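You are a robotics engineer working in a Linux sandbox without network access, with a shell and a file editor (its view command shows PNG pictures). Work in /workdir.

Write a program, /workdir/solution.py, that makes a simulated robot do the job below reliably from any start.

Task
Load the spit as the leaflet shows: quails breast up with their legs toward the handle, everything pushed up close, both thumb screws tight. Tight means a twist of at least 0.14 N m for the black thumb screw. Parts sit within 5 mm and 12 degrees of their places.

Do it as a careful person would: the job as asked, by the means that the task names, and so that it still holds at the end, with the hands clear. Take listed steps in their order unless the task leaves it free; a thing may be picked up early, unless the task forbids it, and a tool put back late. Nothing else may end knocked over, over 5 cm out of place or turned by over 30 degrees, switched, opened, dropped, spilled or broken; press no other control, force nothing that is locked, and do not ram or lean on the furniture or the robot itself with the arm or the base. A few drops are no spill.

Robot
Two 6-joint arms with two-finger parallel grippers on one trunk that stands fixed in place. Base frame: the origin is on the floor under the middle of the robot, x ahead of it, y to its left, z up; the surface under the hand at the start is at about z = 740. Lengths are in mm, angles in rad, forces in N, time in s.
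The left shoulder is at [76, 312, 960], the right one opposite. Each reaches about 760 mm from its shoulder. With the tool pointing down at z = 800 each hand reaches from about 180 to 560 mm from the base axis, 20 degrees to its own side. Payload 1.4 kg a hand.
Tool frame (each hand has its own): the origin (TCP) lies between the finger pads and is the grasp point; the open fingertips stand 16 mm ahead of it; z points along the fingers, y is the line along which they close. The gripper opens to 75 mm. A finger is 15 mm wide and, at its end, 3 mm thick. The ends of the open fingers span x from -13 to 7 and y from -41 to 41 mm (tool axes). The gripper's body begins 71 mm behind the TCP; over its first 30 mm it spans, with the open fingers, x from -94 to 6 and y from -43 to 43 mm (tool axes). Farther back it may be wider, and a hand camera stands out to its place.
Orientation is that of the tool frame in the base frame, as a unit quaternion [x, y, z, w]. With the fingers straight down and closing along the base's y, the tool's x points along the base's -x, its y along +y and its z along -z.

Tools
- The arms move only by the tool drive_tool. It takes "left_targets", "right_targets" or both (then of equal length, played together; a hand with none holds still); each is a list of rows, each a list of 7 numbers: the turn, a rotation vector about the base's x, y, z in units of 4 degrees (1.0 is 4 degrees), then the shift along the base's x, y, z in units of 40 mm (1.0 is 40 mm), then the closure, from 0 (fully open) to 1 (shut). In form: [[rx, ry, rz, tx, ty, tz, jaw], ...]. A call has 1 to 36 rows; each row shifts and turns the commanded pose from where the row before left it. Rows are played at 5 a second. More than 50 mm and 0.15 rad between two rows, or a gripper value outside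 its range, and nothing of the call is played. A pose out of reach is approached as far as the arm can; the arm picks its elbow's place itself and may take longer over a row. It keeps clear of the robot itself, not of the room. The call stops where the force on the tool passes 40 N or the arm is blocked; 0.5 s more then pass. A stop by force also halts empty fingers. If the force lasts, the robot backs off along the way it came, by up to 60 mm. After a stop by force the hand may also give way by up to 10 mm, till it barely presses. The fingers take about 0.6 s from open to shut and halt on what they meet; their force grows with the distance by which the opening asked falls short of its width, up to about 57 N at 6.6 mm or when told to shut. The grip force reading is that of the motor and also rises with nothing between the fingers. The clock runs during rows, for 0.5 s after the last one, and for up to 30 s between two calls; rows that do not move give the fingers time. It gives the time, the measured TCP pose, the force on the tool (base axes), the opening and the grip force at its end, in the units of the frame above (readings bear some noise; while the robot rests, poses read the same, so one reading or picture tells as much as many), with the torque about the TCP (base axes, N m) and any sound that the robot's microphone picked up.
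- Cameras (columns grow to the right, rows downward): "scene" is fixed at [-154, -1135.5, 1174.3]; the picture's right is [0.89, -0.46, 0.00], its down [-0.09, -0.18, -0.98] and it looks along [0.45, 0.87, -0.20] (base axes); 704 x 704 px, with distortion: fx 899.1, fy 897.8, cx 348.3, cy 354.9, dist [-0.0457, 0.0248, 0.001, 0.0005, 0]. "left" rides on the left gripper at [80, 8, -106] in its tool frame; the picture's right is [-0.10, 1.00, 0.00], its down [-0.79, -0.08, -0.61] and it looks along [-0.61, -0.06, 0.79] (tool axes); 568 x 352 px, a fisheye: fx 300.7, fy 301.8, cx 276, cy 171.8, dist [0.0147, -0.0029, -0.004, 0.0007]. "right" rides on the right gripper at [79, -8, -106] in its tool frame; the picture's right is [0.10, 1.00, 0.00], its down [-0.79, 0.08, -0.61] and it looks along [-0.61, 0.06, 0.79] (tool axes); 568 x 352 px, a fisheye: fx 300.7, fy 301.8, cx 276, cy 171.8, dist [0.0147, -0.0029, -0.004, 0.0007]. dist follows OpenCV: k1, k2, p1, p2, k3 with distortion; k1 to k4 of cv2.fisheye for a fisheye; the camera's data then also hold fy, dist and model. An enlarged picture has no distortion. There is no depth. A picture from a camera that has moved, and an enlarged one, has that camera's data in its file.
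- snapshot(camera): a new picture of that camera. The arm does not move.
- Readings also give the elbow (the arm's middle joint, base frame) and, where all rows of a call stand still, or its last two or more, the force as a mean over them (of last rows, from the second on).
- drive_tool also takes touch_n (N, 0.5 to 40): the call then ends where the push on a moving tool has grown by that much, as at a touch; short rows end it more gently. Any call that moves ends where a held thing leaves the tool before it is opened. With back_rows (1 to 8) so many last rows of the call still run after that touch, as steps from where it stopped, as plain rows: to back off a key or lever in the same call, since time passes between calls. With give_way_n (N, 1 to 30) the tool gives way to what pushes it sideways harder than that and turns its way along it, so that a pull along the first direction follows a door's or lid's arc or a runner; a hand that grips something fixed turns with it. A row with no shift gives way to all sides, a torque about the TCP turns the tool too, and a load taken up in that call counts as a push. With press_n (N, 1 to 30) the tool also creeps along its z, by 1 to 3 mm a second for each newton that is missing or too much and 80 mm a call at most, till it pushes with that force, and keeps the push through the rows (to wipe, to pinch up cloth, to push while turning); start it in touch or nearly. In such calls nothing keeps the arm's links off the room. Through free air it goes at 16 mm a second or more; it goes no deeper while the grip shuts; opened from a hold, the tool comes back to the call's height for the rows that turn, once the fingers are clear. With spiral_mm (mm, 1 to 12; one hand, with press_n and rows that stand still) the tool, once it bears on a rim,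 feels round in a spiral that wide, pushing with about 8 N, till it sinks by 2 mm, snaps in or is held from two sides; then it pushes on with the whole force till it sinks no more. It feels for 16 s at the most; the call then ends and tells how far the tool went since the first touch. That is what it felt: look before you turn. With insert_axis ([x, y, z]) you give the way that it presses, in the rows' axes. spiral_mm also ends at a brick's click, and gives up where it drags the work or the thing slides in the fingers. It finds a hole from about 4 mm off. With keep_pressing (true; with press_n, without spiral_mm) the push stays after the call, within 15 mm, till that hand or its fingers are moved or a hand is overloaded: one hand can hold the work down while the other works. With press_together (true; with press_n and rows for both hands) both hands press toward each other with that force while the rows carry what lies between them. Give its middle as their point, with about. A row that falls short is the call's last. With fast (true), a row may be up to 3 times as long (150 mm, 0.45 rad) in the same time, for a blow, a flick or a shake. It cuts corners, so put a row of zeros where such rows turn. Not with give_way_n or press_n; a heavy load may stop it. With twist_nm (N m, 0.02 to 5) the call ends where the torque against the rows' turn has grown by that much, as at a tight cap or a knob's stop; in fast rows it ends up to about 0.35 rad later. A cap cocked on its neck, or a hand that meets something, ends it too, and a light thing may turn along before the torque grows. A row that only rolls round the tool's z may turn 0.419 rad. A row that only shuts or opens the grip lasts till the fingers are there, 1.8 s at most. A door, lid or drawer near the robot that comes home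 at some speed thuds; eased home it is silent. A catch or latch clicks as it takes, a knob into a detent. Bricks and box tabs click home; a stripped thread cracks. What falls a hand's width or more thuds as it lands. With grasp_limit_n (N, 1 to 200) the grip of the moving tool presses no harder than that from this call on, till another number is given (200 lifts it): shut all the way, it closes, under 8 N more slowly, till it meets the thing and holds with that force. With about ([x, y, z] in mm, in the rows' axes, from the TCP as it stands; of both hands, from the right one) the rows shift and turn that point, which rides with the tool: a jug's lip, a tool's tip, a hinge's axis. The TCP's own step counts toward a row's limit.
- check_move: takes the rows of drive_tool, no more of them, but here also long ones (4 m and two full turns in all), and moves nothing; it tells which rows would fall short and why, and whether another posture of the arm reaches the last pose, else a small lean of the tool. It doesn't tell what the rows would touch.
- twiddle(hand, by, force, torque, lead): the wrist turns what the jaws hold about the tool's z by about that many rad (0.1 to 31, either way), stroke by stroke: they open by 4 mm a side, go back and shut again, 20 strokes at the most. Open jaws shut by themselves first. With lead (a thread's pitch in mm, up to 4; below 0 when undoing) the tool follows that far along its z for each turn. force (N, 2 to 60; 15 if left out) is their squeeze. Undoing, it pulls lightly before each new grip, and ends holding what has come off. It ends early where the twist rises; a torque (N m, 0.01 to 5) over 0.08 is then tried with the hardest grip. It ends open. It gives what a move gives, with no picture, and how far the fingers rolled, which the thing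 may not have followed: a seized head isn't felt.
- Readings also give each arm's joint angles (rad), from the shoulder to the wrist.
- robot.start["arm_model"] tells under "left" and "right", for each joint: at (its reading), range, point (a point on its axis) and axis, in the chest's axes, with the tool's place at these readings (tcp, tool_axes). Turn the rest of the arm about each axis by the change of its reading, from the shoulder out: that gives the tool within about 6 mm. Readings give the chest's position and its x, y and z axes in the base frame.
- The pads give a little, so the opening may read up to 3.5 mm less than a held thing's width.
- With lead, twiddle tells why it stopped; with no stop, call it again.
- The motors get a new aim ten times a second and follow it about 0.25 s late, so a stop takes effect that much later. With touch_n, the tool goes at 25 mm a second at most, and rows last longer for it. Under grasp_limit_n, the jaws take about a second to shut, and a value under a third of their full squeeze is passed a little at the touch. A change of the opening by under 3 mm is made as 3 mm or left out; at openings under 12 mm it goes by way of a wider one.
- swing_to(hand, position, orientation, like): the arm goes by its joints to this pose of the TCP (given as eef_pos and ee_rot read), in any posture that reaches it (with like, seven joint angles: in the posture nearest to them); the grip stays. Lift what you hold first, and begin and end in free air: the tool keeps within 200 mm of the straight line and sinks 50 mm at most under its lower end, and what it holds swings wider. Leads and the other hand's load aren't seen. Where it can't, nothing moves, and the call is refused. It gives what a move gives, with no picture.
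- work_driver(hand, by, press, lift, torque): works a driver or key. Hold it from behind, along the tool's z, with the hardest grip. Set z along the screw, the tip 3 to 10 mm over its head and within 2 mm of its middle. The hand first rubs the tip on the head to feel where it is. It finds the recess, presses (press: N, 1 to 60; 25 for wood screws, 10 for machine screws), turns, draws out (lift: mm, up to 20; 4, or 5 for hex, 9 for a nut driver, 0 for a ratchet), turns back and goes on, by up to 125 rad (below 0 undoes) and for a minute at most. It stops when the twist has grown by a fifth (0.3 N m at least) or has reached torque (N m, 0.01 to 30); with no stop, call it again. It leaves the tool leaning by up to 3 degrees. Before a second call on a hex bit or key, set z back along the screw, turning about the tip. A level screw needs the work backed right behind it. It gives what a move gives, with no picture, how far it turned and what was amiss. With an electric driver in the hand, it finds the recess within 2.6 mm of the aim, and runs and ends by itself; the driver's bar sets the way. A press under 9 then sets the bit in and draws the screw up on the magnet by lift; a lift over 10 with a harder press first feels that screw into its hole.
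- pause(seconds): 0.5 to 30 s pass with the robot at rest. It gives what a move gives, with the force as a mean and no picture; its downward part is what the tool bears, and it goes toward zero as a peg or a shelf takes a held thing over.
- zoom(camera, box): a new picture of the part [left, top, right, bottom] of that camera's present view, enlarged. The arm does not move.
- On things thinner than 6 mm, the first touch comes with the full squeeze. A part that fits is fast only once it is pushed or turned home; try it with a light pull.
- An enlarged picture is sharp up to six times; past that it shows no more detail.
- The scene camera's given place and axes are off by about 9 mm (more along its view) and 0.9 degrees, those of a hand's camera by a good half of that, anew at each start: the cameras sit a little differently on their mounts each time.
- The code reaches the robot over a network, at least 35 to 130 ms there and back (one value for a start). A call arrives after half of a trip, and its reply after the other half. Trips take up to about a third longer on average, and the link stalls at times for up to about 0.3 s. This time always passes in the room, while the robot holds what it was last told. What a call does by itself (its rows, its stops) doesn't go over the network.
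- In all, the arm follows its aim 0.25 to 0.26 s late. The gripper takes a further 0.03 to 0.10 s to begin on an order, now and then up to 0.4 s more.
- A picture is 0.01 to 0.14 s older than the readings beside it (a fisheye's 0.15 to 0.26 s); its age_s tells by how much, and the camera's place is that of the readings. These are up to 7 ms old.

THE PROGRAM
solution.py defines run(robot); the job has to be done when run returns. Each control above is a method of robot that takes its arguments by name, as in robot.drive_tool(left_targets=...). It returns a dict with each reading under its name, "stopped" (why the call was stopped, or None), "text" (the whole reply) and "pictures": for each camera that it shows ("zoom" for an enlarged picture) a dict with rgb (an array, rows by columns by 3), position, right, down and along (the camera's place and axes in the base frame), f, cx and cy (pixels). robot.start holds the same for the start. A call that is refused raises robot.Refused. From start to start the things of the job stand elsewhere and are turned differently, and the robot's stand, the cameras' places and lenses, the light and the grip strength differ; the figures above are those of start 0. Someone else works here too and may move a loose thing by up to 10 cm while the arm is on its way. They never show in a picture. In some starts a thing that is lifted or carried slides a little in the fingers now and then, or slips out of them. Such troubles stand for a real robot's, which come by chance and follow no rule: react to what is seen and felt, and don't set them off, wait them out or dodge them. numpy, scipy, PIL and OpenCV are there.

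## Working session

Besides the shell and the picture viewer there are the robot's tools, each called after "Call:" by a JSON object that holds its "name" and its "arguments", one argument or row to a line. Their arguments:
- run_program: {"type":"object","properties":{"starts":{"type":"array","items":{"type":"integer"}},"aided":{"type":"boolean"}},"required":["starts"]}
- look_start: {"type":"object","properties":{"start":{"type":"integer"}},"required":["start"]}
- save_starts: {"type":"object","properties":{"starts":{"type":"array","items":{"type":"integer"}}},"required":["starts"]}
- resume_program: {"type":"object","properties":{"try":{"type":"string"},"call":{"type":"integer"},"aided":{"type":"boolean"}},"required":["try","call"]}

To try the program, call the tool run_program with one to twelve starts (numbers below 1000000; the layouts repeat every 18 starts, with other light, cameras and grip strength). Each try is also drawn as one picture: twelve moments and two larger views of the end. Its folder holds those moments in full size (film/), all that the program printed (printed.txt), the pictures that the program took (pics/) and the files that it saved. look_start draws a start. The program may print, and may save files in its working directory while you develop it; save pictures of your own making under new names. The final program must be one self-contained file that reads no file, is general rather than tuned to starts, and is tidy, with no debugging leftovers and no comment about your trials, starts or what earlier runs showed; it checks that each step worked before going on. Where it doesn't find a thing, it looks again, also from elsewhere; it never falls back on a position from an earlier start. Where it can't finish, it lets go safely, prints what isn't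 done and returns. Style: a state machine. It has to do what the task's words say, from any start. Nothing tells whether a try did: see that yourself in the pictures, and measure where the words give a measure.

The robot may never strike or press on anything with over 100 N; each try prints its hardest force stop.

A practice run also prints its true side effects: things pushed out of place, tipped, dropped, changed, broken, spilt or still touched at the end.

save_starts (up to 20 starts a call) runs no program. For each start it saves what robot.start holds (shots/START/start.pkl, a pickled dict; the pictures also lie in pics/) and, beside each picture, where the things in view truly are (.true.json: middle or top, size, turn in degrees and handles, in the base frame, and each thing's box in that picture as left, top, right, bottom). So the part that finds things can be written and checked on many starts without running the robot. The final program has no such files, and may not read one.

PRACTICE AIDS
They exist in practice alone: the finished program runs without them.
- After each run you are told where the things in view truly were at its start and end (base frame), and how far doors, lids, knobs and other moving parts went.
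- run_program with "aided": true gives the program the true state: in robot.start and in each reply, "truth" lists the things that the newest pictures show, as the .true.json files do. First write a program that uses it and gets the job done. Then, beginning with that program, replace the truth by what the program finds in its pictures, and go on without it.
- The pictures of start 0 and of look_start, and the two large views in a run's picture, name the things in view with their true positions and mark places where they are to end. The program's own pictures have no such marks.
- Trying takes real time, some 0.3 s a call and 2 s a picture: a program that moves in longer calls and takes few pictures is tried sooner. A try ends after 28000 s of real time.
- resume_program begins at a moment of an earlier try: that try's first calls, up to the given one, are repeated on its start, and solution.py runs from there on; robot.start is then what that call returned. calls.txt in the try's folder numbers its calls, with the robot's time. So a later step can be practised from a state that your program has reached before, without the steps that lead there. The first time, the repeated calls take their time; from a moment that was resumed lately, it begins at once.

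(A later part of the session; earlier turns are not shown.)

```bash
cd /workdir && cat src/f_world.py src/g_parts.py src/h_plans.py
```

```text
# ---------------------------------------------------------------------------
# The room as far as it is known, and moves that keep clear of it
# ---------------------------------------------------------------------------
class Thing:
    def __init__(self, name, shape, T):
        self.name, self.shape = name, shape
        self.put(T)

    def put(self, T):
        self.T = T
        corners = apply(T, self.shape.corners)
        self.low, self.high = corners.min(0), corners.max(0)

    @property
    def place(self):
        return self.T[:3, 3]

    def hides(self, points, eye, grow=-0.3):
        into = inverse(self.T)
        return self.shape.hides(apply(into, points), apply(into, eye), grow)

    def gap(self, other, enough):
        if (self.low > other.high + enough).any() or (other.low > self.high + enough).any():
            return enough
        T = inverse(self.T) @ other.T
        return min(self.shape.clearance(apply(T, other.shape.hull), enough),
                   other.shape.clearance(apply(inverse(T), self.shape.hull), enough))


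def hand_at(T, opening):
    return [Thing("finger", FINGERS[side], T @ pose(None, EY * side * opening / 2)) for side in (1, -1)] + [
        Thing("palm", PALM, T)]


PARKED = np.array([-0.95, -0.1, 1.85, 1.3, 1.57, -0.5])
READY = np.array([-0.1, -0.05, 1.75, 1.2, 1.57, 0.0])
ROOMY, TABLE = 14.0, 740.0


class World:
    def __init__(self):
        self.things = [Thing("robot", ROBOT_BASE, np.eye(4))]

    def named(self, *names):
        return [thing for thing in self.things if thing.name in names]

    def gap(self, pieces, skip=(), enough=ROOMY):
        """The least distance from the pieces to the things that are not skipped."""
        least = enough
        for thing in self.things:
            if thing not in skip:
                for piece in pieces:
                    least = min(least, piece.gap(thing, max(least, 0.0)))
        return least

    def arm_gap(self, arm, q, enough=ROOMY):
        """The room round a hand and its load; height above the table counts for less, as things may be moved on it."""
        T = arm.tool_at(q)
        pieces = hand_at(T, arm.width)
        if arm.held:
            pieces.append(Thing(arm.held.name, arm.held.shape, T @ inverse(arm.grasp)))
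        return self.gap(pieces, (arm.held,), min(enough, 0.35 * (min(piece.low[2] for piece in pieces) - TABLE)))

    def route(self, arm, goal):
        """Joint postures that lead to the goal with room to spare."""
        ends = [arm.q, goal]
        stops = ends + [READY]
        for q in ends:
            T = arm.tool_at(q)
            inward = unit((shoulder(arm.side) - T[:3, 3]) * [1, 1, 0])
            for shift in (-50 * T[:3, 2], 50 * EZ + 15 * inward, 120 * EZ + 50 * inward, 30 * EZ + 90 * inward):
                stops.append(arm.reach(shifted(T, shift)))
        stops = [q for q in stops if q is not None]
        room = [min(ROOMY, self.arm_gap(arm, q)) for q in stops]
        usable = [k for k in range(2, len(stops)) if room[k] > min(room[:2]) - 1]

        def length(a, b):
            return norm((stops[a] - stops[b]) * [500, 500, 400, 250, 200, 110])

        @functools.cache
        def clear(a, b):
            way = length(a, b)
            for share in np.linspace(0, 1, int(way / 22) + 3)[1:-1]:
                needed = min(ROOMY, room[a] + 0.08 * way * share, room[b] + 0.08 * way * (1 - share)) - 1
                if self.arm_gap(arm, stops[a] + (stops[b] - stops[a]) * share) < needed:
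                    return False
            return True

        ways = [(0, *via, 1) for count in range(4) for via in itertools.permutations(usable, count)]
        for way in sorted(ways, key=lambda way: sum(60 + length(a, b) for a, b in zip(way, way[1:]))):
            if all(clear(a, b) for a, b in zip(way, way[1:])):
                return [stops[k] for k in way]
        raise Trouble("no clear way for the %s arm" % arm.name)

    def travel(self, arm, goal):
        for _ in range(3):
            stops = self.route(arm, goal)
            arm.follow([q for a, b in zip(stops, stops[1:]) for q in arm.joint_path(b, start=a)])
            if arm.in_step:
                return
            arm.regain_aim()
        raise Trouble("the %s arm does not get to where it is sent" % arm.name)

    def hidden(self, point, eye, target):
        near = point + 22 * unit(eye - point)
        return any(thing.hides(near[None], eye, 3)[0] for thing in self.things if thing not in target)

    def screen(self, views, point, radius, target=()):
        """Tells the views which things may hide part of what lies round a point."""
        for view in views:
            line = np.linspace(point, view.eye, 12)
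            view.screens = [thing for thing in self.things if thing not in target and
                            ((line > thing.low - radius) & (line < thing.high + radius)).all(1).any()]
        return views

    def viewpoint(self, arm, point, target=(), unlike=(), distance=190.0):
        """A posture in which the hand's camera sees a point, from another side than along the lines in unlike."""
        options = []
        for roll, tilt, toward, far in itertools.product(np.arange(-2.4, 2.5, 0.4), (0.0, 0.3, 0.6),
                                                         np.arange(6) * np.pi / 3, (1.0, 1.35, 1.8)):
            if tilt == 0 and toward > 0:
                continue
            R = turn(tilt * np.array([np.cos(toward), np.sin(toward), 0])) @ turn(roll * EZ) @ np.diag([-1.0, 1, -1])
            line = R @ arm.mount[:3, :3] @ unit([0, -0.27, 1])
            eye = point - line * distance * far
            q = arm.reach(pose(R, eye - R @ arm.mount[:3, 3]), 0.1)
            if q is not None:
                alike = max([line @ other for other in unlike], default=0)
                options.append((0.25 * norm(q - arm.q) + 1.2 * far + 6 * max(alike - 0.7, 0) + max(line[2] + 0.75, 0) * 4,
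                                q, eye))
        for _, q, eye in sorted(options, key=lambda option: option[0]):
            if self.arm_gap(arm, q, 20) >= 20 and not self.hidden(point, eye, target):
                return q
        raise Trouble("the %s hand finds no place to look from" % arm.name)


# ---------------------------------------------------------------------------
# The parts and the ways to hold them
# ---------------------------------------------------------------------------
Grip = collections.namedtuple("Grip", "T width cost spare", defaults=(18.0,))
Grip.__doc__ = """T: the tool's pose in the part's frame; spare: how much wider than the part the fingers open."""
Hold = collections.namedtuple("Hold", "middle axis round width cost")
Hold.__doc__ = """A place to grip: the fingers close along the axis, or across it where the place is round."""
Kind = collections.namedtuple("Kind", "shape rests half squeeze sure alike holds mounts")
Kind.__doc__ = """rests: its poses on a table, the usual one first; half: half its length on the rod; sure: share of edges that tells it is
there; alike: turns that leave it the same; mounts: the grips for putting it on the spit."""
UNTURNED, HALF_TURN = np.eye(4), pose(turn(np.pi * EZ))
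QUARTER_ROLLS = [pose(turn(k * np.pi / 2 * EX)) for k in range(4)]
SCREW_REACH, BOSS_TOP, APPROACH = 34.0, 21.0, 30.0


def grip(closing, approach, depth, width, cost=0.0, through=(0, 0, 0)):
    """The fingertips end depth mm past the point through."""
    R = axes_from(closing, approach)
    return Grip(pose(R, through + (depth - 16) * R[:, 2]), width, cost)


def corner_grips(width):
    """The fingers close along the rod, above it and on the robot's side of it, clear of the rod and the tines."""
    found = []
    for tilt in (0.3, 0.42, 0.54, 0.66, 0.76, 0.9, 1.05):
        approach = np.array([0, np.sin(tilt), -np.cos(tilt)])
        depth = max(5.2 * (np.sin(tilt) + np.cos(tilt)) + 0.5, 10.5 * np.sin(tilt) + 2.3)
        found.append(grip(-EX, approach, -depth, width, abs(tilt - 0.5), 2 * np.cross(-EX, approach)))
    return found


def side_grips(width, depth, rolls, through):
    """The fingers close across the rod; way -1 has the camera on the stand's side."""
    return [grip(turn(roll * EX) @ EY * -way, turn(roll * EX) @ turn(lean * EY) @ -EZ, depth, width,
                 min(roll, 0.8) + abs(lean) + 0.1 * way, through)
            for way in (1, -1) for roll in rolls for lean in (0.0, 0.3, -0.3, 0.6)]


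def fingertips(face):
    """Shut fingers that push on a face of a part with their tips."""
    return [option._replace(T=turned(shifted(option.T, (face + 3.2) * EX), -0.22 * option.T[:3, 0],
                                     apply(option.T, (0, 0, 16)) + (face + 3.2) * EX), spare=0)
            for option in corner_grips(0)]


def knob_grip(tilt):
    """In the screw's frame: the fingers hold the knob and lean by tilt from the screw's axis."""
    return grip(-EY, np.cos(tilt) * EX - np.sin(tilt) * EZ, 5, 24.5, 0.5 * tilt)


def standing(knob, azimuth):
    """Pose of an upright screw whose knob grips point toward the azimuth."""
    back = -np.array([np.cos(azimuth), np.sin(azimuth), 0.0])
    return pose(np.c_[-EZ, np.cross(back, -EZ), back], knob)


def tine_holds(*places):
    return [Hold((x, y, 0), EX, True, 3, 2.0) for x in places for y in (-10.5, 10.5)]


def resting(height, vector=(0, 0, 0)):
    return pose(turn(vector), height * EZ)


@functools.cache
def kind_of(name):
    middle, flips = (0, 0, 0), (UNTURNED, HALF_TURN)
    if name == "bearing":
        return Kind(BEARING, [resting(15)], 12, 30, 0.45, [a @ b for a in QUARTER_ROLLS for b in flips],
                    [Hold(middle, EX, False, 24, 0), Hold(middle, EX, True, 30, 0.3)], corner_grips(24))
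    if name == "end fork":
        return Kind(END_FORK, [resting(11)], 11, 40, 0.45, [UNTURNED],
                    [Hold(middle, EY, False, 28, 0), Hold(middle, EX, False, 22, 0.2), Hold((0, 0, 17), EZ, True, 14, 0.8),
                     Hold((21, 0, 0), EY, False, 24, 1.2)] + tine_holds(26, 36), corner_grips(22))
    if name == "double fork":
        return Kind(DOUBLE_FORK, [resting(11)], 7, 40, 0.45, [a @ b for a in QUARTER_ROLLS[::2] for b in flips],
                    [Hold(middle, EY, False, 28, 0), Hold(middle, EX, False, 14, 0.2)] +
                    [Hold((x, 0, 0), EY, False, 24, 1.2) for x in (-19, 19)] + tine_holds(-32, -22, 22, 32),
                    corner_grips(14))
    if name == "handle":
        return Kind(HANDLE, [resting(13.3)], 50, 50, 0.35, QUARTER_ROLLS,
                    [Hold((x, 0, 0), EX, True, 27, abs(x) / 35) for x in (0, -20, 20, -38, 38)],
                    side_grips(27, 7, (0.0, np.pi / 2), (8, 0, 0)))
    if name == "quail":
        return Kind(QUAIL, [resting(21.5)], 47, 16, 0.38, [UNTURNED], [Hold((-6, 0, 1), EY, False, 54, 0)],
                    side_grips(56, 13, (0.0, 0.2, 0.35), (-4, 0, 4)) + side_grips(56, 13, (0.55, 0.7, 0.85), (4, 0, 4)))
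    return Kind(SCREW, [resting(12.3), resting(13.8, 0.35 * EY), resting(34, np.pi / 2 * EY)], 0, 40, 0.45, [pose(turn(k * np.pi / 6 * EX)) for k in range(12)],
                [Hold(middle, EX, True, 24.5, 0), Hold(middle, EX, False, 14, 0.8), Hold((18, 0, 0), EX, True, 11, 0.8)],
                [knob_grip(tilt) for tilt in (0.3, 0.55, 0.8, 0.95, 1.1)])


def view_size(thing):
    return 45 + (thing.shape.high - thing.shape.low).max()


def lying(name):
    """How far a part on the table may stray from a guess of its pose."""
    roll = {"screw": 0.01, "bearing": 0.2, "handle": 0.2}.get(name, 0.03)
    return roll, 0.1 if name == "screw" else 0.03, 0.1, 5, 5, 5


def locate(name, guesses, shifts, views, spread):
    """The pose of a part near one of the guesses, and the share of its edges that were found."""
    spans = (5, 4, 3, 2.5, 2, 1.5, 1.2) if name == "quail" else (3, 2.5, 1.8, 1.2, 0.8)
    return search(kind_of(name).shape, guesses, shifts, views, spread, spans=spans,
                  view_slack=0.9 if len(views) > 1 else 0.05)


def fit_at_spot(name, spot, views):
    """Share of edges found and pose of the best fit of a part near a spot; it may have toppled."""
    kind, fits = kind_of(name), []
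    for rests in (kind.rests[:1], kind.rests[1:]):
        if rests and not any(found > kind.sure + 0.2 for _, found in fits):
            guesses = [pose(turn(yaw * EZ), spot) @ rest for rest in rests for yaw in np.arange(24) * np.pi / 12]
            fits.append(locate(name, guesses, grid([18 if name in ("screw", "bearing") else 30] * 2 + [10]), views, lying(name)))
            fits.append(locate(name, swung(fits[-1][0], EZ, np.arange(-3, 4) * 0.05), grid([8, 8, 4]), views, lying(name)))
    return max(fits, key=lambda result: result[1])[::-1]


def swung(T, axis, angles, about=None):
    return [turned(T, angle * axis, T[:3, 3] if about is None else about) for angle in angles]


def backed(T, distance):
    return shifted(T, -distance * T[:3, 2])


# ---------------------------------------------------------------------------
# Choosing grips
# ---------------------------------------------------------------------------
Mount = collections.namedtuple("Mount", "arm grip flip")
Mount.__doc__ = """A grip in the part's frame with which an arm can put it on the spit, turned by flip."""
Take = collections.namedtuple("Take", "cost arm grip")
Take.__doc__ = """A grip for moving a part on the table."""


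def grip_cost(world, arm, T, option, skip):
    """How awkward a grip on a thing at T is; infinite if it cannot be done."""
    tool = T @ option.T
    q = arm.reach(tool, 0.08)
    if q is None or tool[2, 2] > -0.33 or arm.reach(backed(tool, APPROACH), 0.08) is None:
        return np.inf
    opening = min(option.width + option.spare, FULL_OPENING)
    pieces = hand_at(tool, opening)
    low = min(piece.low[2] for piece in pieces) - TABLE
    gap = world.gap(pieces + hand_at(tool, option.width)[:2] + hand_at(tool, 0)[:1], skip, 10.0) if low > 1.8 else low
    for distance in (APPROACH, APPROACH / 2):
        gap = world.gap(hand_at(backed(tool, distance), opening), skip, gap) if gap > 2.0 else gap
    if gap <= 2.0:
        return np.inf
    return (option.cost + 0.15 * norm(q - READY) + 0.2 * (10 - gap) + 0.1 * max(6 - low, 0)
            + 1.5 * max(0.9 - q[2] + ELBOW_BEND, 0))


def best_mount(world, thing, T, mounts):
    """The cheapest of the mounts by which the thing can be taken at T, after its cost."""
    options = [(grip_cost(world, mount.arm, T, mount.grip, (thing,)), mount) for mount in mounts]
    return min(options, key=lambda option: option[0], default=(np.inf, None))


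def fitted_grip(thing, hold, R, cost, spare=11.0):
    """The deepest grip with the tool's axes R whose pads both bear on the hold, or None."""
    middle = apply(thing.T, hold.middle)
    x, y, z = ((apply(thing.T, thing.shape.points) - middle) @ R).T
    own = np.abs(y) < hold.width / 2 + 8
    for depth in (9, 6.5, 4, 2, 0, -2, -4, -6):
        back, thick = (np.interp(depth - z, (0, 27, 49, 60), values) for values in ((-7, -34, -67, -96), (3, 8, 15, 21)))
        swept = (z < depth + 1.5) & (x < 6.5) & (x > back - 2)
        borne = y[own & (z < depth - 2.5) & (x < 3.5) & (x > back + 1)]
        if not len(borne) or min(borne.max(), -borne.min()) < (0.46 * hold.width - 0.4 if hold.round else 0.4 * hold.width):
            return None
        width, centre = np.ptp(y[swept & own]), (y[swept & own].max() + y[swept & own].min()) / 2
        tool = pose(R, middle + R @ (-2, centre, depth - 16))
        if width + spare < FULL_OPENING and (np.abs(y - centre) - thick > (width + spare) / 2 + 2)[swept & ~own].all() \
                and min(piece.low[2] for piece in hand_at(tool, width + spare)) > TABLE + 2.5:
            return Grip(inverse(thing.T) @ tool, width, cost + 0.06 * max(4 - depth, 0), spare)
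    return None


def downward_directions():
    for tilt in np.arange(8) * 0.17:
        count = max(1, int(np.sin(tilt) * 30))
        for azimuth in np.arange(count) * 2 * np.pi / count:
            yield np.array([np.sin(tilt) * np.cos(azimuth), np.sin(tilt) * np.sin(azimuth), -np.cos(tilt)])


def ways_to_take(world, arms, thing):
    """Yields grips for moving a part, good ones first, with which it can be laid down in its usual way."""
    kind, options, spins = kind_of(thing.name), [], np.arange(24)[:, None] * np.pi / 12
    ups = np.array([thing.T[:3, :3] @ (kind.rests[0] @ alike)[2, :3] for alike in kind.alike])
    for hold, z in itertools.product(kind.holds, downward_directions()):
        axis = thing.T[:3, :3] @ hold.axis
        tilt = np.arccos(min(-z[2], (-ups @ z).max(), 1))
        across = unit(np.cross(z, axis + 1e-3 * EY))
        closings = across * np.cos(spins) + np.cross(z, across) * np.sin(spins)
        askew = (np.arcsin if hold.round else np.arccos)(np.minimum(np.abs(closings @ axis), 1))
        costs = hold.cost + 2.5 * askew + 0.5 * np.abs(closings[:, 2]) + 0.3 * tilt + 0.5 * tilt ** 2
        usable = (askew < (0.45 if hold.round or thing.name == "quail" else 0.8)) & (tilt < 1.22)
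        options += [(cost, hold, y, z) for cost, y in zip(costs[usable], closings[usable])]
    for cost, hold, y, z in sorted(options, key=lambda option: option[0]):
        R = axes_from(y, z)
        able = [arm for arm in arms if arm.reach(pose(R, apply(thing.T, hold.middle) - 16 * z), 0.06) is not None]
        option = fitted_grip(thing, hold, R, cost) if able else None
        for arm in able if option else ():
            total = grip_cost(world, arm, thing.T, option, (thing,))
            if np.isfinite(total):
                yield Take(total, arm, option)


def free_places(world, thing, near):
    """Yields poses in which a part lies free on the table, the nearest to a point first."""
    kind = kind_of(thing.name)
    for x, y in sorted(itertools.product(range(260, 631, 35), range(-515, 516, 35)), key=lambda spot: norm(spot - near[:2])):
        for yaw in np.arange(12) * np.pi / 6 if cv2.pointPolygonTest(world.border, (x, y), True) > 55 else ():
            T = pose(turn(yaw * EZ), (x, y, TABLE)) @ kind.rests[0]
            if world.gap([Thing("", kind.shape, T)], (thing,), 20.0) >= 20:
                yield T


def plan_transfer(world, later, takes, thing, mounts):
    """One of the takes and a free place on the table at which the thing can be had by one of the mounts.

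    later is the world as it will be by then."""
    best = (np.inf, None, None)
    handy = np.array([400, 150 * np.mean([mount.arm.side for mount in mounts])])
    for count, T in enumerate(free_places(later, thing, handy)):
        if best[0] < min(take.cost + take.grip.cost for take in takes) + 2 + 0.004 * count:
            break
        cost = min(best_mount(later, thing, T, mounts)[0], 8.0)
        for take, alike in itertools.product(takes, kind_of(thing.name).alike):
            if cost + take.cost + take.grip.cost < best[0]:
                total = cost + take.cost + grip_cost(world, take.arm, T @ alike, take.grip, (thing,))
                best = min(best, (total, take, T @ alike), key=lambda entry: entry[0])
    if best[1] is None:
        raise Trouble("there is no place to lay the %s" % thing.name)
    return best[1:]
```

```bash
cd /workdir && cat src/i_hands.py src/j_scan.py
```

```text
# ---------------------------------------------------------------------------
# Handling parts
# ---------------------------------------------------------------------------
class Hands:
    """Taking, checking and putting down parts."""

    def __init__(self, robot):
        self.arms = [Arm(robot, "left", 1), Arm(robot, "right", -1)]
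        self.world = World()

    def use(self, arm, opening=None):
        """Gets the other arm out of the way and sets the fingers."""
        for other in self.arms:
            if other is not arm and norm(other.q - PARKED) > 0.2:
                self.world.travel(other, PARKED)
        if opening is not None and abs(opening - arm.opening) > 1:
            arm.set_fingers(opening, grasp_limit_n=20)

    def nearest_arm(self, point):
        return self.arms[0 if point[1] > 0 else 1]

    def go(self, arm, tool):
        q = arm.reach(tool, 0.04)
        if q is None:
            raise Trouble("the %s arm does not reach where it has to go" % arm.name)
        self.world.travel(arm, q)

    def close_views(self, point, size, count, target=(), arm=None):
        """Enlarged views of a point from several sides."""
        arm, views = arm or self.nearest_arm(point), []
        self.use(arm, FULL_OPENING)
        for _ in range(count):
            self.world.travel(arm, self.world.viewpoint(arm, point, target, [unit(point - view.eye) for view in views]))
            views.append(arm.zoom(point, size))
        return views

    def views_of(self, thing, count):
        views = self.close_views(thing.place, view_size(thing), count, [thing])
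        return self.world.screen(views, thing.place, view_size(thing) / 2, [thing])

    def observe(self, thing, count=2):
        """Measures a part that lies on the table."""
        views = self.views_of(thing, count)
        T, found = locate(thing.name, swung(thing.T, EZ, (0, -0.12, 0.12, -0.25, 0.25)), grid([12, 12, 6]), views,
                          lying(thing.name))
        if found < kind_of(thing.name).sure + 0.1:
            found, T = max((found, T), fit_at_spot(thing.name, thing.place * [1, 1, 0] + TABLE * EZ, views),
                           key=lambda result: result[0])
        if found < kind_of(thing.name).sure:
            raise Missing("the %s is not where it was" % thing.name)
        thing.put(T)

    def take(self, arm, thing, option):
        """Shuts the fingers on a part, after a last look at it from close by."""
        kind = kind_of(thing.name)
        self.use(arm, min(option.width + option.spare, FULL_OPENING))
        self.go(arm, backed(thing.T @ option.T, APPROACH))
        views = self.world.screen([arm.zoom(thing.place, view_size(thing))], thing.place, 50, [thing])
        T, found = locate(thing.name, swung(thing.T, EZ, (0, -0.08, 0.08)), grid([6, 6, 0], 1.0), views,
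                          (0.02, 0.01, 0.05, 1.5, 1.5, 1))
        if found < 0.85 * kind.sure:
            raise Missing("the %s is not where it was" % thing.name)
        goal = T @ option.T
        arm.glide(backed(goal, 12))
        arm.settle(backed(goal, 12), 1.5, 3, goal[:3, 2])
        arm.glide(goal, 5)
        arm.settle(goal, 1.2, 4)
        grasp = inverse(T) @ arm.tool
        arm.set_fingers(0, grasp_limit_n=kind.squeeze)
        if abs(arm.width + 1 - option.width) > 2 + 0.14 * option.width:
            raise Missing("the fingers did not get hold of the %s" % thing.name)
        arm.held, arm.grasp, arm.held_width = thing, grasp, arm.width

    def lift(self, arm, thing, option):
        """Takes a part and raises it, or draws it out where there is no room above."""
        self.take(arm, thing, option)
        back = -APPROACH * arm.tool[:3, 2]
        arm.withdraw(max((24 * EZ, 14 * EZ + back / 2, back), key=lambda shift: min(
            self.world.gap(hand_at(shifted(arm.tool, share * shift), arm.width), (thing,), 4.0) for share in (0.5, 1))))

    def check_hold(self, arm):
        """Measures how the held part sits in the fingers; returns the view."""
        thing, kind = arm.held, kind_of(arm.held.name)
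        view = arm.zoom(arm.held_pose[:3, 3], view_size(thing) + 25)
        tool, soft = arm.tool, thing.name == "quail"
        tips = apply(tool, (0, 0, 8))
        guesses = swung(arm.held_pose, tool[:3, 2], (0, -0.1, 0.1, -0.2, 0.2) if soft else (0,), tips)
        spread = (0.03, 0.04, 0.06, 2, 2, 1.5) if soft else (0.05, 0.05, 0.05, 1.5, 1.5, 1.5)
        T, found = locate(thing.name, guesses, grid([4, 6, 0] if soft else [2, 0, 2], 1.0) @ tool[:3, :3].T, [view], spread)
        if found < kind.sure + 0.1:
            guesses = [T for guess in guesses for T in swung(guess, tool[:3, 1], np.arange(-4, 5) * 0.1, tips)]
            wider = locate(thing.name, guesses, grid([9, 3, 6], 1.5) @ tool[:3, :3].T, [view], spread)
            T, found = wider if wider[1] > found + 0.05 else (T, found)
        if found < 0.6 * kind.sure:
            raise Trouble("the %s does not sit in the fingers as it should" % thing.name)
        arm.grasp = inverse(T) @ tool
        return view

    def let_go(self, arm, spare=18.0):
        thing = arm.held
        thing.put(arm.held_pose)
        arm.held = None
        arm.set_fingers(min(arm.width + spare, FULL_OPENING))
        arm.withdraw(-35 * arm.tool[:3, 2])

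    def put_down(self, arm, T):
        self.go(arm, shifted(T @ arm.grasp, 22 * EZ))
        start = shifted(T @ arm.grasp, 7 * EZ)
        arm.glide(start)
        arm.settle(start, 1.5, 2)
        arm.slide(start, -EZ, 9, 1.0, 4)
        self.let_go(arm, 11)


# ---------------------------------------------------------------------------
# Finding things: a map of the table made from many wide views
# ---------------------------------------------------------------------------
class Map:
    """The table from above. tint: brightness, red against green and green against blue, all against the table's."""
    STEP, CORNER, SIZE = 2.0, np.array([180.0, -720.0]), (350, 720)

    def __init__(self, views, border=None):
        self.views = views
        self.places = self.CORNER + self.STEP * np.stack(np.indices(self.SIZE), -1)
        points = np.dstack([self.places, np.full(self.SIZE, TABLE + 8)])
        layers = []
        for view in views:
            pixels = view.project(points)
            edges = norm(view.slopes(1.0))
            edges = cv2.GaussianBlur(np.clip(edges - 2.5 * np.median(edges), 0, 0.08), (0, 0), 2.5)
            layer = sample(np.dstack([np.log(view.rgb.astype(np.float32) + 25), edges]), pixels)
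            layer[~view.shows(pixels) | (norm(points - view.eye) > 600)] = 99
            layers.append(layer)
        layers = np.sort(layers, axis=0)
        count = (layers[..., :1] < 99).sum(0, keepdims=True)
        known = count[0, ..., 0] >= 2
        middle = np.take_along_axis(layers, np.maximum(count - 1, 0) // 2, 0)[0]
        central = known & (np.abs(self.places - (480, 0)) < (120, 500)).all(-1)
        colour = middle[..., :3] - np.median(middle[central if border is None else known, :3], axis=0)
        self.tint = colour @ np.array([[1 / 3, 1, 0], [1 / 3, -1, 1], [1 / 3, 0, -1]]) * known[..., None]
        self.edges = np.minimum(middle[..., 3] / 0.04, 1) * known
        self.border = self.table_border(known) if border is None else border
        self.open = self.footprint([self.border[:, 0]], 12)
        self.edges *= cv2.erode(self.open, np.ones((25, 25), np.uint8), borderValue=0)

    def table_border(self, known):
        plain = known & (self.edges < 0.2) & (self.tint[..., 1:].sum(-1) < 0.27) & (self.tint[..., 0] > -0.55)
        labels = cv2.connectedComponents(cv2.erode(plain.astype(np.uint8), np.ones((7, 7), np.uint8)))[1]
        return cv2.convexHull(self.places[labels == np.bincount(labels[labels > 0]).argmax()].astype(np.float32))

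    def footprint(self, outlines, grow=0.0, corner=CORNER, size=SIZE, filled=True):
        mask = np.zeros(size, np.uint8)
        for outline in outlines:
            hull = cv2.convexHull(np.rint((outline[:, 1::-1] - corner[::-1]) / self.STEP).astype(np.int32))
            cv2.fillConvexPoly(mask, hull, int(filled))
            cv2.polylines(mask, [hull], True, 1, 1 + int(2 * grow / self.STEP))
        return mask.astype(np.float32)

    def likeness(self, tint, spread):
        """Where the map has about a tint, near edges."""
        return np.exp(-0.5 * norm((self.tint - tint) / spread) ** 2) * np.minimum(8 * cv2.blur(self.edges, (21, 21)), 1)

    def strike_out(self, thing):
        """Takes a thing out of the search; of one that parts may lie on, only its edge."""
        if thing.name == "leaflet":
            self.open *= 1 - self.footprint([apply(thing.T, [(-210, 0, 0), (210, 0, 0), (290, 400, 0), (-290, 400, 0)])], 10)
        elif thing.name in ("stand", "holder", "tray"):
            self.edges *= 1 - self.footprint([apply(thing.T, thing.shape.pieces[0])], 9, filled=False)
        elif thing.low[2] < TABLE + 25:
            self.open *= 1 - self.footprint([apply(thing.T, piece) for piece in thing.shape.pieces], 8)

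    def spots(self, score, pieces, yaws, contrast=1.0, least=0.1, apart=30):
        """Yields level poses at which the pieces cover much of a score and their surroundings little, best first."""
        half = int((max(norm(piece[:, :2]).max() for piece in pieces) + 14) / self.STEP)
        window = np.full(2, -half * self.STEP), (2 * half + 1,) * 2
        responses = []
        for yaw in yaws:
            inner, outer = (self.footprint([piece @ turn(yaw * EZ).T for piece in pieces], grow, *window) for grow in (0, 12))
            kernel = inner / inner.sum() - contrast * (outer - inner) / (outer - inner).sum()
            responses.append(cv2.filter2D(score.astype(np.float32), -1, kernel, borderType=cv2.BORDER_CONSTANT))
        best, which = np.max(responses, 0), np.argmax(responses, 0)
        while (best * self.open).max() > least:
            peak = np.unravel_index((best * self.open).argmax(), self.SIZE)
            best[norm(self.places - self.places[peak]) < apart] = 0
            yield pose(turn(yaws[which[peak]] * EZ), np.r_[self.places[peak], TABLE])

    def spots_of(self, name):
        """Yields the likely places of a part that has a colour of its own; without a name, of anything with edges."""
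        if name in ("quail", "handle"):
            return self.spots(self.likeness(*TINTS[name]), kind_of(name).shape.pieces, HALF_CIRCLE[::5], 0.7, 0.12, 40)
        score, contrast = (self.likeness(*TINTS[name]), 0.7) if name else (self.edges * self.open, 0.4)
        return self.spots(score, upright(lathe([(0, 12)])), [0.0], contrast, 0.12, 22)

    def views_at(self, point, count):
        """The nearest views that show a point."""
        return sorted((view for view in self.views if view.shows(view.project(point[None]), 12)[0]),
                      key=lambda view: norm(view.eye - point))[:count]


TINTS = {"stand": ((-0.69, -0.21, 0.02), (0.25, 0.08, 0.08)), "holder": ((0, -0.43, -0.25), (0.3, 0.15, 0.12)),
         "bearing": ((-0.3, 0.16, 0.56), (0.35, 0.12, 0.2)), "handle": ((-0.34, 0.26, 0.21), (0.25, 0.09, 0.09)),
         "quail": ((0.1, 0.1, 0.035), (0.2, 0.035, 0.04)), "screw": ((-0.9, 0, 0), (0.35, 0.09, 0.09))}
HALF_CIRCLE = np.arange(60) * np.pi / 60
TO_THE_RIGHT = np.arange(-12, 13) * 0.04 - np.pi / 2


def find_stand(chart):
    for spot in chart.spots(chart.likeness(*TINTS["stand"]), STAND.pieces[:1], TO_THE_RIGHT[9:16]):
        T, found = search(STAND, swung(shifted(spot, ROD_HEIGHT * EZ), EZ, np.arange(-3, 4) * 0.04), grid([30, 14, 16]),
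                          chart.views_at(spot[:3, 3], 10), (0.02, 0.02, 0.05, 8, 8, 8), spans=(5, 4, 3, 2))
        if found > 0.35:
            return T
    raise Missing("the stand is not seen")


def find_furniture(chart, rod):
    """The leaflet, the holder and the tray, as far as they are in view."""
    brightness = cv2.blur(chart.tint[..., 0], (5, 15))
    brightening = np.clip((np.roll(brightness, -11, 0) - np.roll(brightness, 11, 0)) / 0.25, 0, 1) * chart.edges
    things = []
    for name, shape, height, score, pieces, yaws in (
            ("leaflet", LEAFLET, 0, brightening * (chart.places[..., 0] > rod.place[0] - 40),
             [block((-210, -1, 0), (210, 1, 0)).reshape(-1, 3)], TO_THE_RIGHT),
            ("holder", HOLDER, 9, chart.likeness(*TINTS["holder"]), HOLDER.pieces, HALF_CIRCLE),
            ("tray", TRAY, 7, chart.edges, TRAY.pieces[1:], HALF_CIRCLE)):
        for spot in itertools.islice(chart.spots(score * chart.open, pieces, yaws, 0.2, 0.5), 1):
            T, _ = search(shape, swung(shifted(spot, height * EZ), EZ, (0, -0.025, 0.025)), grid([12, 12, 0]),
                          chart.views_at(spot[:3, 3], 14), (0.005, 0.005, 0.04, 8, 8, 1.5), 1, spans=(5, 4, 3, 2))
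            things.append(Thing(name, shape, T))
            chart.strike_out(things[-1])
    return things


def levelling(points):
    """The move of the frame that brings points, which lie on the table, to the table's height."""
    middle = np.mean(points, 0)
    rows, heights = np.c_[np.ones(len(points)), (points - middle)[:, :2]], points[:, 2] - TABLE
    plane = np.array([np.median(heights), 0, 0])
    for scale in (6, 3, 2, 2):
        weighted = rows.T / (1 + ((heights - rows @ plane) / scale) ** 2) ** 2
        plane = np.linalg.solve(weighted @ rows + np.diag([0, 1, 1]) / 0.012 ** 2, weighted @ heights)
    return shifted(turned(np.eye(4), np.array([-plane[2], plane[1], 0]), middle), -plane[0] * EZ)


PARTS = collections.Counter({"quail": 3, "handle": 1, "bearing": 1, "screw": 2, "end fork": 2, "double fork": 2})


class Finder(Hands):
    """Finding the spit and its parts."""

    def __init__(self, robot):
        super().__init__(robot)
        self.rod, self.length = None, ROD_LENGTH

    def move_frame(self, move, views=()):
        for view in views:
            view.T = move @ view.T
        for thing in self.world.things[1:]:
            thing.put(move @ thing.T)
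        for arm in self.arms:
            arm.base = move @ arm.base

    def look_round(self):
        """Calibrates the arms and finds the stand; returns the views."""
        self.world, self.rod = World(), None
        shots = survey(self.arms)
        calibrate(self.arms, shots)
        views = [shot[3] for shot in shots]
        T = find_stand(Map(views))
        self.rod = Thing("rod", ROD, T)
        self.world.things += [Thing("stand", STAND, T), self.rod]
        self.move_frame(levelling(apply(T, [-ROD_HEIGHT * EZ])), views)
        return views

    def level(self):
        """Sets the frame level with the table that the parts lie on."""
        feet = [thing.place - (kind_of(thing.name).rests[0][2, 3] + 4 * (thing.name == "quail")) * EZ
                for thing in self.world.named(*PARTS)]
        self.move_frame(levelling(np.array(feet + [self.rod.place - ROD_HEIGHT * EZ])))

    def look_again(self):
        """Looks over the whole table for the parts that are not where they were thought to be."""
        for arm in self.arms:
            self.use(arm, FULL_OPENING)
        for arm in self.arms:
            self.world.travel(arm, SURVEY_JOINTS[0])
        self.take_stock(self.chart_table([shot[3] for shot in survey(self.arms)]))

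    def look_near(self, place):
        """Looks round a place for the parts that are not where they were thought to be."""
        arm, point, views = self.nearest_arm(place), np.r_[place[:2], TABLE + 15], []
        self.use(arm, FULL_OPENING)
        for _ in range(5):
            self.world.travel(arm, self.world.viewpoint(arm, point, (), [unit(point - view.eye) for view in views], 240))
            views.append(arm.snapshot())
        self.take_stock(self.chart(views, self.world.border))

    def chart(self, views, border=None):
        tall = [thing for thing in self.world.things[1:] if thing.high[2] > TABLE + 75 and thing.name != "leaflet"]
        for view in views:
            view.cover(tall, TABLE + 25)
        return Map(views, border)

    def chart_table(self, views):
        """Maps the whole table and places the furniture on it."""
        chart, world = self.chart(views), self.world
        world.border = chart.border
        world.things = [thing for thing in world.things if thing.name not in ("leaflet", "holder", "tray")]
        world.things += find_furniture(chart, self.rod)
        return chart

    def take_stock(self, chart, trusting=False):
        """Forgets the parts that have gone from their places, and finds those that are lacking.

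        If trusting, a clear fit to the map's views will do; else each find is checked from close by."""
        world, doubtful = self.world, []
        for thing in self.on_table():
            near = world.screen(chart.views_at(thing.place, 7), thing.place, 50, [thing])
            if len(near) > 3 and locate(thing.name, [thing.T], grid([4, 4, 0]), near, lying(thing.name))[1] < 0.28:
                world.things.remove(thing)
        for thing in world.things[1:]:
            chart.strike_out(thing)
        for name in ("quail", "handle", "bearing", "screw", None):
            for spot in itertools.islice(chart.spots_of(name), PARTS[name] + 2 if name else 12):
                names = [lacking for lacking in self.lacking() if name in (lacking, None)]
                if names:
                    found, lead, thing = self.identify(spot[:3, 3], names, chart.views_at(spot[:3, 3], 7))
                    if found > 0.45:
                        chart.strike_out(thing)
                    if trusting and found > 0.48 + 0.06 * (thing.name == "screw") and lead > 0.08:
                        world.things.append(thing)
                    else:
                        doubtful.append((found + 0.1 * bool(name), thing.place if found > 0.4 else spot[:3, 3]))
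        tried = []
        for _, place in sorted(doubtful, key=lambda entry: -entry[0]):
            place = np.r_[place[:2], TABLE]
            known = tried + [thing.place for thing in self.on_table()]
            if self.lacking() and len(tried) < 3 + 2 * len(self.lacking()) + len(known) * trusting and \
                    all(norm((place - other)[:2]) > 24 for other in known):
                tried.append(place)
                found, _, thing = self.identify(place, self.lacking(), self.close_views(place + 16 * EZ, 150, 3))
                if found > kind_of(thing.name).sure:
                    world.things.append(thing)

    def on_table(self):
        return [thing for thing in self.world.named(*PARTS) if thing.low[2] < TABLE + 25]

    def lacking(self):
        return list(PARTS - collections.Counter(thing.name for thing in self.world.things))

    def identify(self, spot, names, views):
        """The named part that fits best near a spot, after the share of its edges found and its lead over the others."""
        fits = []
        for name in names:
            found, T = fit_at_spot(name, spot, self.world.screen(views, spot, 70))
            thing = Thing(name, kind_of(name).shape, T)
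            fits.append((found * (self.world.gap([thing], enough=1.0) > -8), thing))
        fits.sort(key=lambda entry: -entry[0])
        return fits[0][0], fits[0][0] - (fits[1][0] if fits[1:] else 0), fits[0][1]

    def measure_rod(self):
        stand, = self.world.named("stand")
        ends = []
        for arm, shape, s, size, reach in ((self.arms[0], COLLAR, 0, 110, [8, 8, 6]),
                                           (self.arms[1], ROD_END, ROD_LENGTH, 130, [26, 14, 8])):
            guess = self.rod.T @ pose(None, s * EX)
            views = self.close_views(apply(guess, (-15 if s else 10, 0, 0)), size, 3, [self.rod], arm)
            T, found = search(shape, [guess], grid(reach), views, (0.02, 0.01, 0.03, 8, 8, 8))
            if found < 0.35:
                raise Trouble("the rod is not seen clearly")
            ends.append(T[:3, 3])
        along = unit(ends[1] - ends[0])
        self.length = norm(ends[1] - ends[0])
        self.rod.put(pose(axes_from(np.cross(EZ, along), np.cross(along, np.cross(EZ, along))), ends[0]))
        stand.put(self.rod.T)
```

```bash
cd /workdir && cat src/k_rod.py src/l_screws.py
```

```text
# ---------------------------------------------------------------------------
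# Working along the rod (s: mm from the collar)
# ---------------------------------------------------------------------------
Step = collections.namedtuple("Step", "name seat flip entry")
Step.__doc__ = """entry: how far before its seat a part meets the tines or the quail before it."""
LEAFLET_STEPS = [Step("bearing", 12, UNTURNED, 0), Step("end fork", 35, UNTURNED, 0), Step("quail", 93, UNTURNED, 35),
                 Step("double fork", 147, UNTURNED, 20), Step("quail", 201, UNTURNED, 35),
                 Step("double fork", 255, UNTURNED, 20), Step("quail", 309, UNTURNED, 35),
                 Step("end fork", 367, HALF_TURN, 20), Step("handle", 428, UNTURNED, 0)]
QUAIL_REAR_WALLS = 29.0


class Loader(Finder):
    """Threading parts onto the rod and pushing them home."""

    def __init__(self, robot):
        super().__init__(robot)
        self.loaded = []

    @property
    def along(self):
        return self.rod.T[:3, 0]

    def slot(self, s, aside=0.0, yaw=0.0):
        return self.rod.T @ pose(turn(yaw * EZ), (s, aside, 0))

    def on_rod(self, T):
        return inverse(self.rod.T) @ T

    def rod_error(self, view, s, covers):
        """How far to the side of its known place a view shows the rod."""
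        piece = Shape([[square(max(-s, -110), 4, 4), square(min(self.length - POINT_LENGTH - s, 110), 4, 4)]])
        bare = copy.copy(view)
        bare.screens = [Thing("", Shape([block(thing.shape.low, thing.shape.high)], spacing=50), thing.T)
                        if thing.name == "quail" else thing for thing in covers]
        T, found = search(piece, [self.slot(s)], grid([0, 4, 2], 1.0) @ self.rod.T[:3, :3].T, [bare],
                          (0.01, 0.003, 0.003, 0.01, 1.5, 1.5), spans=(1.5, 1.2, 0.8), view_slack=0.05)
        return (T[:3, 3] - self.slot(s)[:3, 3]) * (found > 0.45)

    def held_error(self, arm):
        """Checks the hold, and returns where the rod truly is for the arm in this posture."""
        view = self.check_hold(arm)
        s = min(self.on_rod(arm.held_pose)[0, 3], self.length - 30)
        return self.rod_error(view, s, self.loaded + [Thing(arm.held.name, arm.held.shape, arm.held_pose)])

    def stops(self, step):
        """Where a part waits before the point, and where it is safely on the rod."""
        kind = kind_of(step.name)
        lead = -apply(step.flip, kind.shape.corners)[:, 0].min()
        return self.length + lead + 22, max(self.length - 32, step.seat)

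    def can_pass(self, arm, tool, width, margin=0.09):
        """Whether a hand at work on the rod reaches a pose, can draw back from it, and clears what lies on the table."""
        spit = [thing for thing in self.world.things if thing.low[2] > TABLE + 40 or thing is arm.held]
        return all(arm.reach(backed(tool, back), margin) is not None for back in (0, 25)) and \
            self.world.gap(hand_at(tool, width + 8), spit, 5.0) > 2.5

    def rod_mounts(self, step):
        kind, mounts = kind_of(step.name), []
        waiting, safe = self.stops(step)
        for arm, option in itertools.product(self.arms, kind.mounts):
            if all(self.can_pass(arm, self.slot(s) @ option.T, option.width, 0.1) for s in np.linspace(waiting, safe - 8, 4)):
                flips = [step.flip @ alike for alike in kind.alike]
                mounts += [Mount(arm, option._replace(T=inverse(flip) @ option.T), flip) for flip in flips]
        return mounts

    def thread(self, arm, step, flip):
        """Brings the held part over the rod's point."""
        waiting, safe = self.stops(step)
        mouth = self.length + kind_of(step.name).half
        self.go(arm, self.slot(waiting) @ flip @ arm.grasp)
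        for lift in (0, 2.5, -2.5):
            near = self.slot(mouth + 9) @ flip @ arm.grasp
            arm.glide(near)
            arm.settle(near, 1.5, 3, self.along)
            error = self.held_error(arm) + lift * EZ
            start = shifted(self.slot(mouth + 5) @ flip @ arm.grasp, error)
            arm.glide(start, 5)
            arm.settle(start, 1.2, 4, self.along)
            if arm.slide(start, -self.along, 28, 4, 8) > 24:
                start = shifted(self.slot(mouth - 23) @ flip @ arm.grasp, error)
                arm.slide(start, -self.along, mouth - 23 - safe, 6, 16)
                return
        raise Trouble("the %s does not go onto the rod" % step.name)

    def farthest(self, arm, option, width, s, goal):
        """How far toward the goal an arm can take a grip, given in the rod's frame."""
        while s > goal and self.can_pass(arm, self.slot(max(s - 4, goal)) @ option, width):
            s -= 4
        return max(s, goal)

    def best_reach(self, thing, options, s, goal):
        """The arm and the grip that get a part farthest toward the goal, and how far that is."""
        skip, ranked = (thing, self.rod, *self.loaded[-1:]), []
        for arm, option in itertools.product(self.arms, options):
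            cost = grip_cost(self.world, arm, self.slot(s), option, skip)
            if np.isfinite(cost):
                end = self.farthest(arm, option.T, option.width, s, goal)
                if self.world.gap(hand_at(self.slot(end) @ option.T, max(option.width + 8, 0)), skip, 3.0) > 2:
                    ranked.append((cost + 0.04 * (end - goal) + (end > goal), len(ranked), arm, option, end))
        if not ranked or min(ranked)[4] > max(s - 8, goal):
            raise Trouble("no hand reaches the %s on the rod" % thing.name)
        return min(ranked)[2:]

    def regrip(self, thing, step, flip):
        s = self.on_rod(thing.T)[0, 3]
        arm, option, _ = self.best_reach(thing, kind_of(step.name).mounts, s, step.seat - 6)
        self.take(arm, thing, option._replace(T=inverse(flip) @ option.T))
        return arm

    def centre(self, arm, flip):
        """Sets the held part straight on the rod, where it is."""
        for _ in range(2):
            error = self.held_error(arm)
            goal = shifted(self.slot(self.on_rod(arm.held_pose)[0, 3]) @ flip @ arm.grasp, error)
            miss = norm(difference(goal, arm.tool) * [45, 45, 45, 1, 1, 1])
            if miss > 1.5:
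                arm.glide(goal, 4)
                arm.settle(goal, 1.0, 4, self.along)
            if miss < 5:
                return

    def carry(self, arm, step, flip):
        """Takes the held part along the rod; tells whether this hand can go on to its seat."""
        s = self.on_rod(arm.held_pose)[0, 3]
        end = self.farthest(arm, flip @ arm.grasp, arm.width, s, step.seat - 4)
        stop = max(end, step.seat + 46)
        if s > stop + 2:
            arm.slide(self.slot(s) @ flip @ arm.grasp, -self.along, s - stop, 6, 30)
            if self.on_rod(arm.held_pose)[0, 3] > stop + 8:
                raise Trouble("the %s sticks on the rod" % step.name)
        return end <= step.seat + (-2 if step.name == "quail" else 6)

    def mate(self, arm, step, flip):
        """Gets tines and quail into each other, feeling for the way to both sides if need be."""
        soft = step.name == "quail"
        partner = self.on_rod(self.loaded[-1].T)
        ahead = partner[:3, 0] * np.sign(partner[0, 0])
        target = partner[1, 3] + ahead[1] * (44 if soft else QUAIL_REAR_WALLS)
        first = step.seat + step.entry + 6
        way = 22 if soft else first - step.seat - 7
        for offset in (0, 2.2, -2.2, 4.4, -4.4, 0, 6.6, -6.6) if soft else (0, 2, -2, 4, -4):
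            aim = self.slot(first, target + offset) if soft else self.slot(first, 0, -np.clip((target + offset) / 42, -0.13, 0.13))
            arm.glide(aim @ flip @ arm.grasp, 6)
            error = self.held_error(arm)
            start = shifted(aim @ flip @ arm.grasp, error)
            arm.settle(start, 0.9, 5, self.along)
            if arm.slide(start, -self.along, way, 3, 8) > way - 4:
                if soft:
                    start = shifted(self.slot(first - way) @ flip @ arm.grasp, error)
                    arm.slide(start, -self.along, first - way - step.seat + 8, 5, 8)
                return self.centre(arm, flip)
        raise Trouble("the tines do not go into the quail")

    def push_home(self, thing, step, flip):
        """Pushes a part along the rod with the tips of the shut fingers until it stops."""
        for _ in range(3):
            s = self.on_rod(thing.T)[0, 3] + 9
            arm, option, end = self.best_reach(thing, fingertips(kind_of(step.name).half), s, step.seat - 9)
            start = self.slot(s) @ option.T
            self.use(arm, 0)
            self.go(arm, backed(start, 25))
            arm.glide(start, 8)
            arm.settle(start, 1.5, 3, self.along)
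            got = arm.slide(start, -self.along, s - end, 6, 18)
            thing.put(self.slot(s - got) @ flip)
            arm.withdraw(7 * self.along)
            arm.withdraw(-25 * arm.tool[:3, 2])
            if got < s - end - 3 or end < step.seat - 4:
                return

    def measure_on_rod(self, thing, reach=8):
        """Looks at a part on the rod and returns its pose in the rod's frame."""
        views, s = self.views_of(thing, 2), self.on_rod(thing.T)[0, 3]
        covers = self.loaded + [thing] * (thing not in self.loaded)
        for view in views:
            view.T = shifted(view.T, -self.rod_error(view, min(s, self.length - 30), covers))
        soft = thing.name == "quail"
        T, found = locate(thing.name, swung(thing.T, EZ, (0, -0.07, 0.07)),
                          grid([reach, 6 * soft, 0], 1.0) @ self.rod.T[:3, :3].T, views,
                          (0.08, 0.02, 0.07, 4, 3 if soft else 0.5, 1.5 if soft else 0.5))
        if found < 0.8 * kind_of(thing.name).sure:
            raise Missing("the %s is not seen on the rod" % thing.name)
        thing.put(T)
        return self.on_rod(T)


# ---------------------------------------------------------------------------
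# The thumb screws
# ---------------------------------------------------------------------------
LEAD_IN, THREAD_TRAVEL, PITCH = 3.5, 4.7, 0.8
AZIMUTHS = np.arange(-16, 16) * np.pi / 16


class Screwer(Loader):
    """Standing the thumb screws in the end forks' bosses and turning them tight."""

    def screw_mounts(self, world, fork):
        kind, mounts = kind_of("screw"), []
        for arm, option in itertools.product(self.arms, kind.mounts):
            if self.best_azimuth(world, arm, fork, option)[0] < 4:
                mounts += [Mount(arm, option._replace(T=inverse(flip) @ option.T), flip) for flip in kind.alike]
        return mounts

    def best_azimuth(self, world, arm, fork, option):
        """The cost of standing a screw in the fork's boss from the best side, and that side."""
        knob, skip = apply(fork.T, (0, 0, BOSS_TOP + SCREW_REACH)), (fork, arm.held)
        low, high = ([grip_cost(world, arm, standing(knob + lift * EZ, azimuth), option, skip) for azimuth in AZIMUTHS]
                     for lift in (-LEAD_IN, 16))
        costs = np.maximum(low, np.maximum(np.roll(high, 2), np.roll(high, -2)))
        return costs.min(), AZIMUTHS[costs.argmin()]

    def find_boss(self, fork, views, held, spread):
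        """Measures an end fork from views taken by the hand that holds a screw."""
        for view, screw in zip(self.world.screen(views, fork.place, 40, [fork, held[0]]), held[1]):
            view.screens.append(screw)
        T, found = locate(fork.name, [fork.T], grid([4, 2, 2], 1.0) @ fork.T[:3, :3].T, views, spread)
        if found < 0.3:
            raise Trouble("the end fork's boss is not seen")
        return T

    def insert(self, arm, fork, flip):
        """Stands the held screw in the fork's boss."""
        cost, azimuth = self.best_azimuth(self.world, arm, fork, Grip(flip @ arm.grasp, arm.width, 0))
        if not np.isfinite(cost):
            raise Trouble("the screw is not held well for the boss")
        top = apply(fork.T, BOSS_TOP * EZ)

        def over(height, swing=0.0):
            return standing(top + (SCREW_REACH + height) * EZ, azimuth + swing) @ flip @ arm.grasp

        def look():
            views.append(arm.zoom(top, 80))
            screws.append(Thing("", SCREW, arm.held_pose))

        views, screws = [], []
        for swing in (0.4, -0.4, 0.0):
            self.go(arm, over(16, swing))
            look()
        T = self.find_boss(fork, views, (arm.held, screws), (0.05, 0.01, 0.05, 3, 2, 2))
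        top = apply(T, BOSS_TOP * EZ)
        outward = np.array([np.cos(azimuth), np.sin(azimuth), 0])
        for offset in (0, 1.2, -1.2, 2.4, -2.4, 0.6, -0.6, 1.8, -1.8, 3.4, -3.4):
            arm.glide(over(4), 5)
            self.check_hold(arm)
            look()
            seen = apply(self.find_boss(fork, views[-1:], (arm.held, screws[-1:]), (0.02, 0.01, 0.02, 2, 1, 2)), BOSS_TOP * EZ)
            top = seen + outward * (outward @ (top - seen))
            start = shifted(over(2), offset * outward)
            arm.settle(start, 0.6, 6, EZ)
            if arm.slide(start, -EZ, 4.5 + LEAD_IN, 1.5, 3) > 2 + 0.6 * LEAD_IN:
                return
        raise Trouble("the screw does not go into the boss")

    def measure_screw(self, screw, fork):
        """Looks at a screw in its boss and returns how deep its tip is in."""
        views = self.views_of(screw, 3)
        T, found = locate("screw", [screw.T], grid([5, 5, 6], 1.0), views, (0.01, 0.1, 0.1, 3, 3, 3))
        if found < kind_of("screw").sure:
            raise Missing("the screw does not stand in its boss")
        screw.put(T)
        self.world.screen(views, fork.place, 40, [fork])
        T, found = locate(fork.name, [fork.T], grid([4, 2, 2], 1.0) @ fork.T[:3, :3].T, views, (0.08, 0.02, 0.05, 3, 2, 2))
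        if found > 0.3:
            fork.put(T)
        return BOSS_TOP - apply(inverse(fork.T) @ screw.T, SCREW_REACH * EX)[2]

    def best_swing(self, screw, fork):
        """The arm, the grip and the azimuths of the longest clear stroke round the knob."""
        strokes = []
        for arm, tilt in itertools.product(self.arms, (0.15, 0.3, 0.5, 0.7, 0.9, 1.1)):
            option, run = knob_grip(tilt)._replace(spare=12), []
            for azimuth in np.r_[AZIMUTHS[::-1], AZIMUTHS[::-1] - 2 * np.pi]:
                T = standing(screw.place - 2 * EZ, azimuth)
                run = run + [azimuth] if grip_cost(self.world, arm, T, option, (screw, fork)) < 3 else []
                strokes.append((min(len(run), 15) - 4 * tilt, len(strokes), arm, option, run[-15:]))
        _, _, arm, option, run = max(strokes)
        if len(run) < 4:
            raise Trouble("no hand can turn the screw")
        return arm, option, run[0], run[-1]

    def tighten(self, screw, fork, strokes=60):
        """Turns a screw stroke by stroke, until it twice holds against the twist."""
        arm, option, first, last = self.best_swing(screw, fork)
        knob, held_up = screw.place.copy(), 0

        def arc(start, end, step):
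            return [arm.reach(standing(knob, start + (end - start) * share) @ option.T, 0.0)
                    for share in eased(abs(end - start) / step)]

        def azimuth():
            y = arm.tool[:3, 1]
            return first - (first + 1 - np.arctan2(-y[0], y[1])) % (2 * np.pi) + 1

        self.use(arm, option.width + option.spare)
        self.go(arm, backed(standing(knob, first) @ option.T, APPROACH))
        arm.glide(standing(knob, first) @ option.T, 8)
        for _ in range(strokes):
            arm.settle(standing(knob, first) @ option.T, 1.0, 3, EZ)
            arm.set_fingers(0, grasp_limit_n=30)
            if abs(arm.width + 1 - option.width) > 3:
                raise Trouble("the fingers missed the screw's knob")
            arm.follow(arc(first, max(last, first - 0.8), 0.05) if held_up else arc(first, last, 0.1), twist_nm=0.25)
            turned_by = first - azimuth()
            held_up = (held_up + 1 if turned_by < 0.5 else 1) if arm.stopped else 0
            knob[2] = max(knob[2] - PITCH * turned_by / (2 * np.pi), screw.place[2] - THREAD_TRAVEL)
            arm.set_fingers(option.width + option.spare)
            if not arm.in_step:
                arm.regain_aim()
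            if held_up == 2:
                break
            arm.follow(arc(azimuth(), first, 0.125))
        screw.put(pose(screw.T[:3, :3], knob))
        arm.withdraw(-35 * arm.tool[:3, 2])
        return held_up == 2
```

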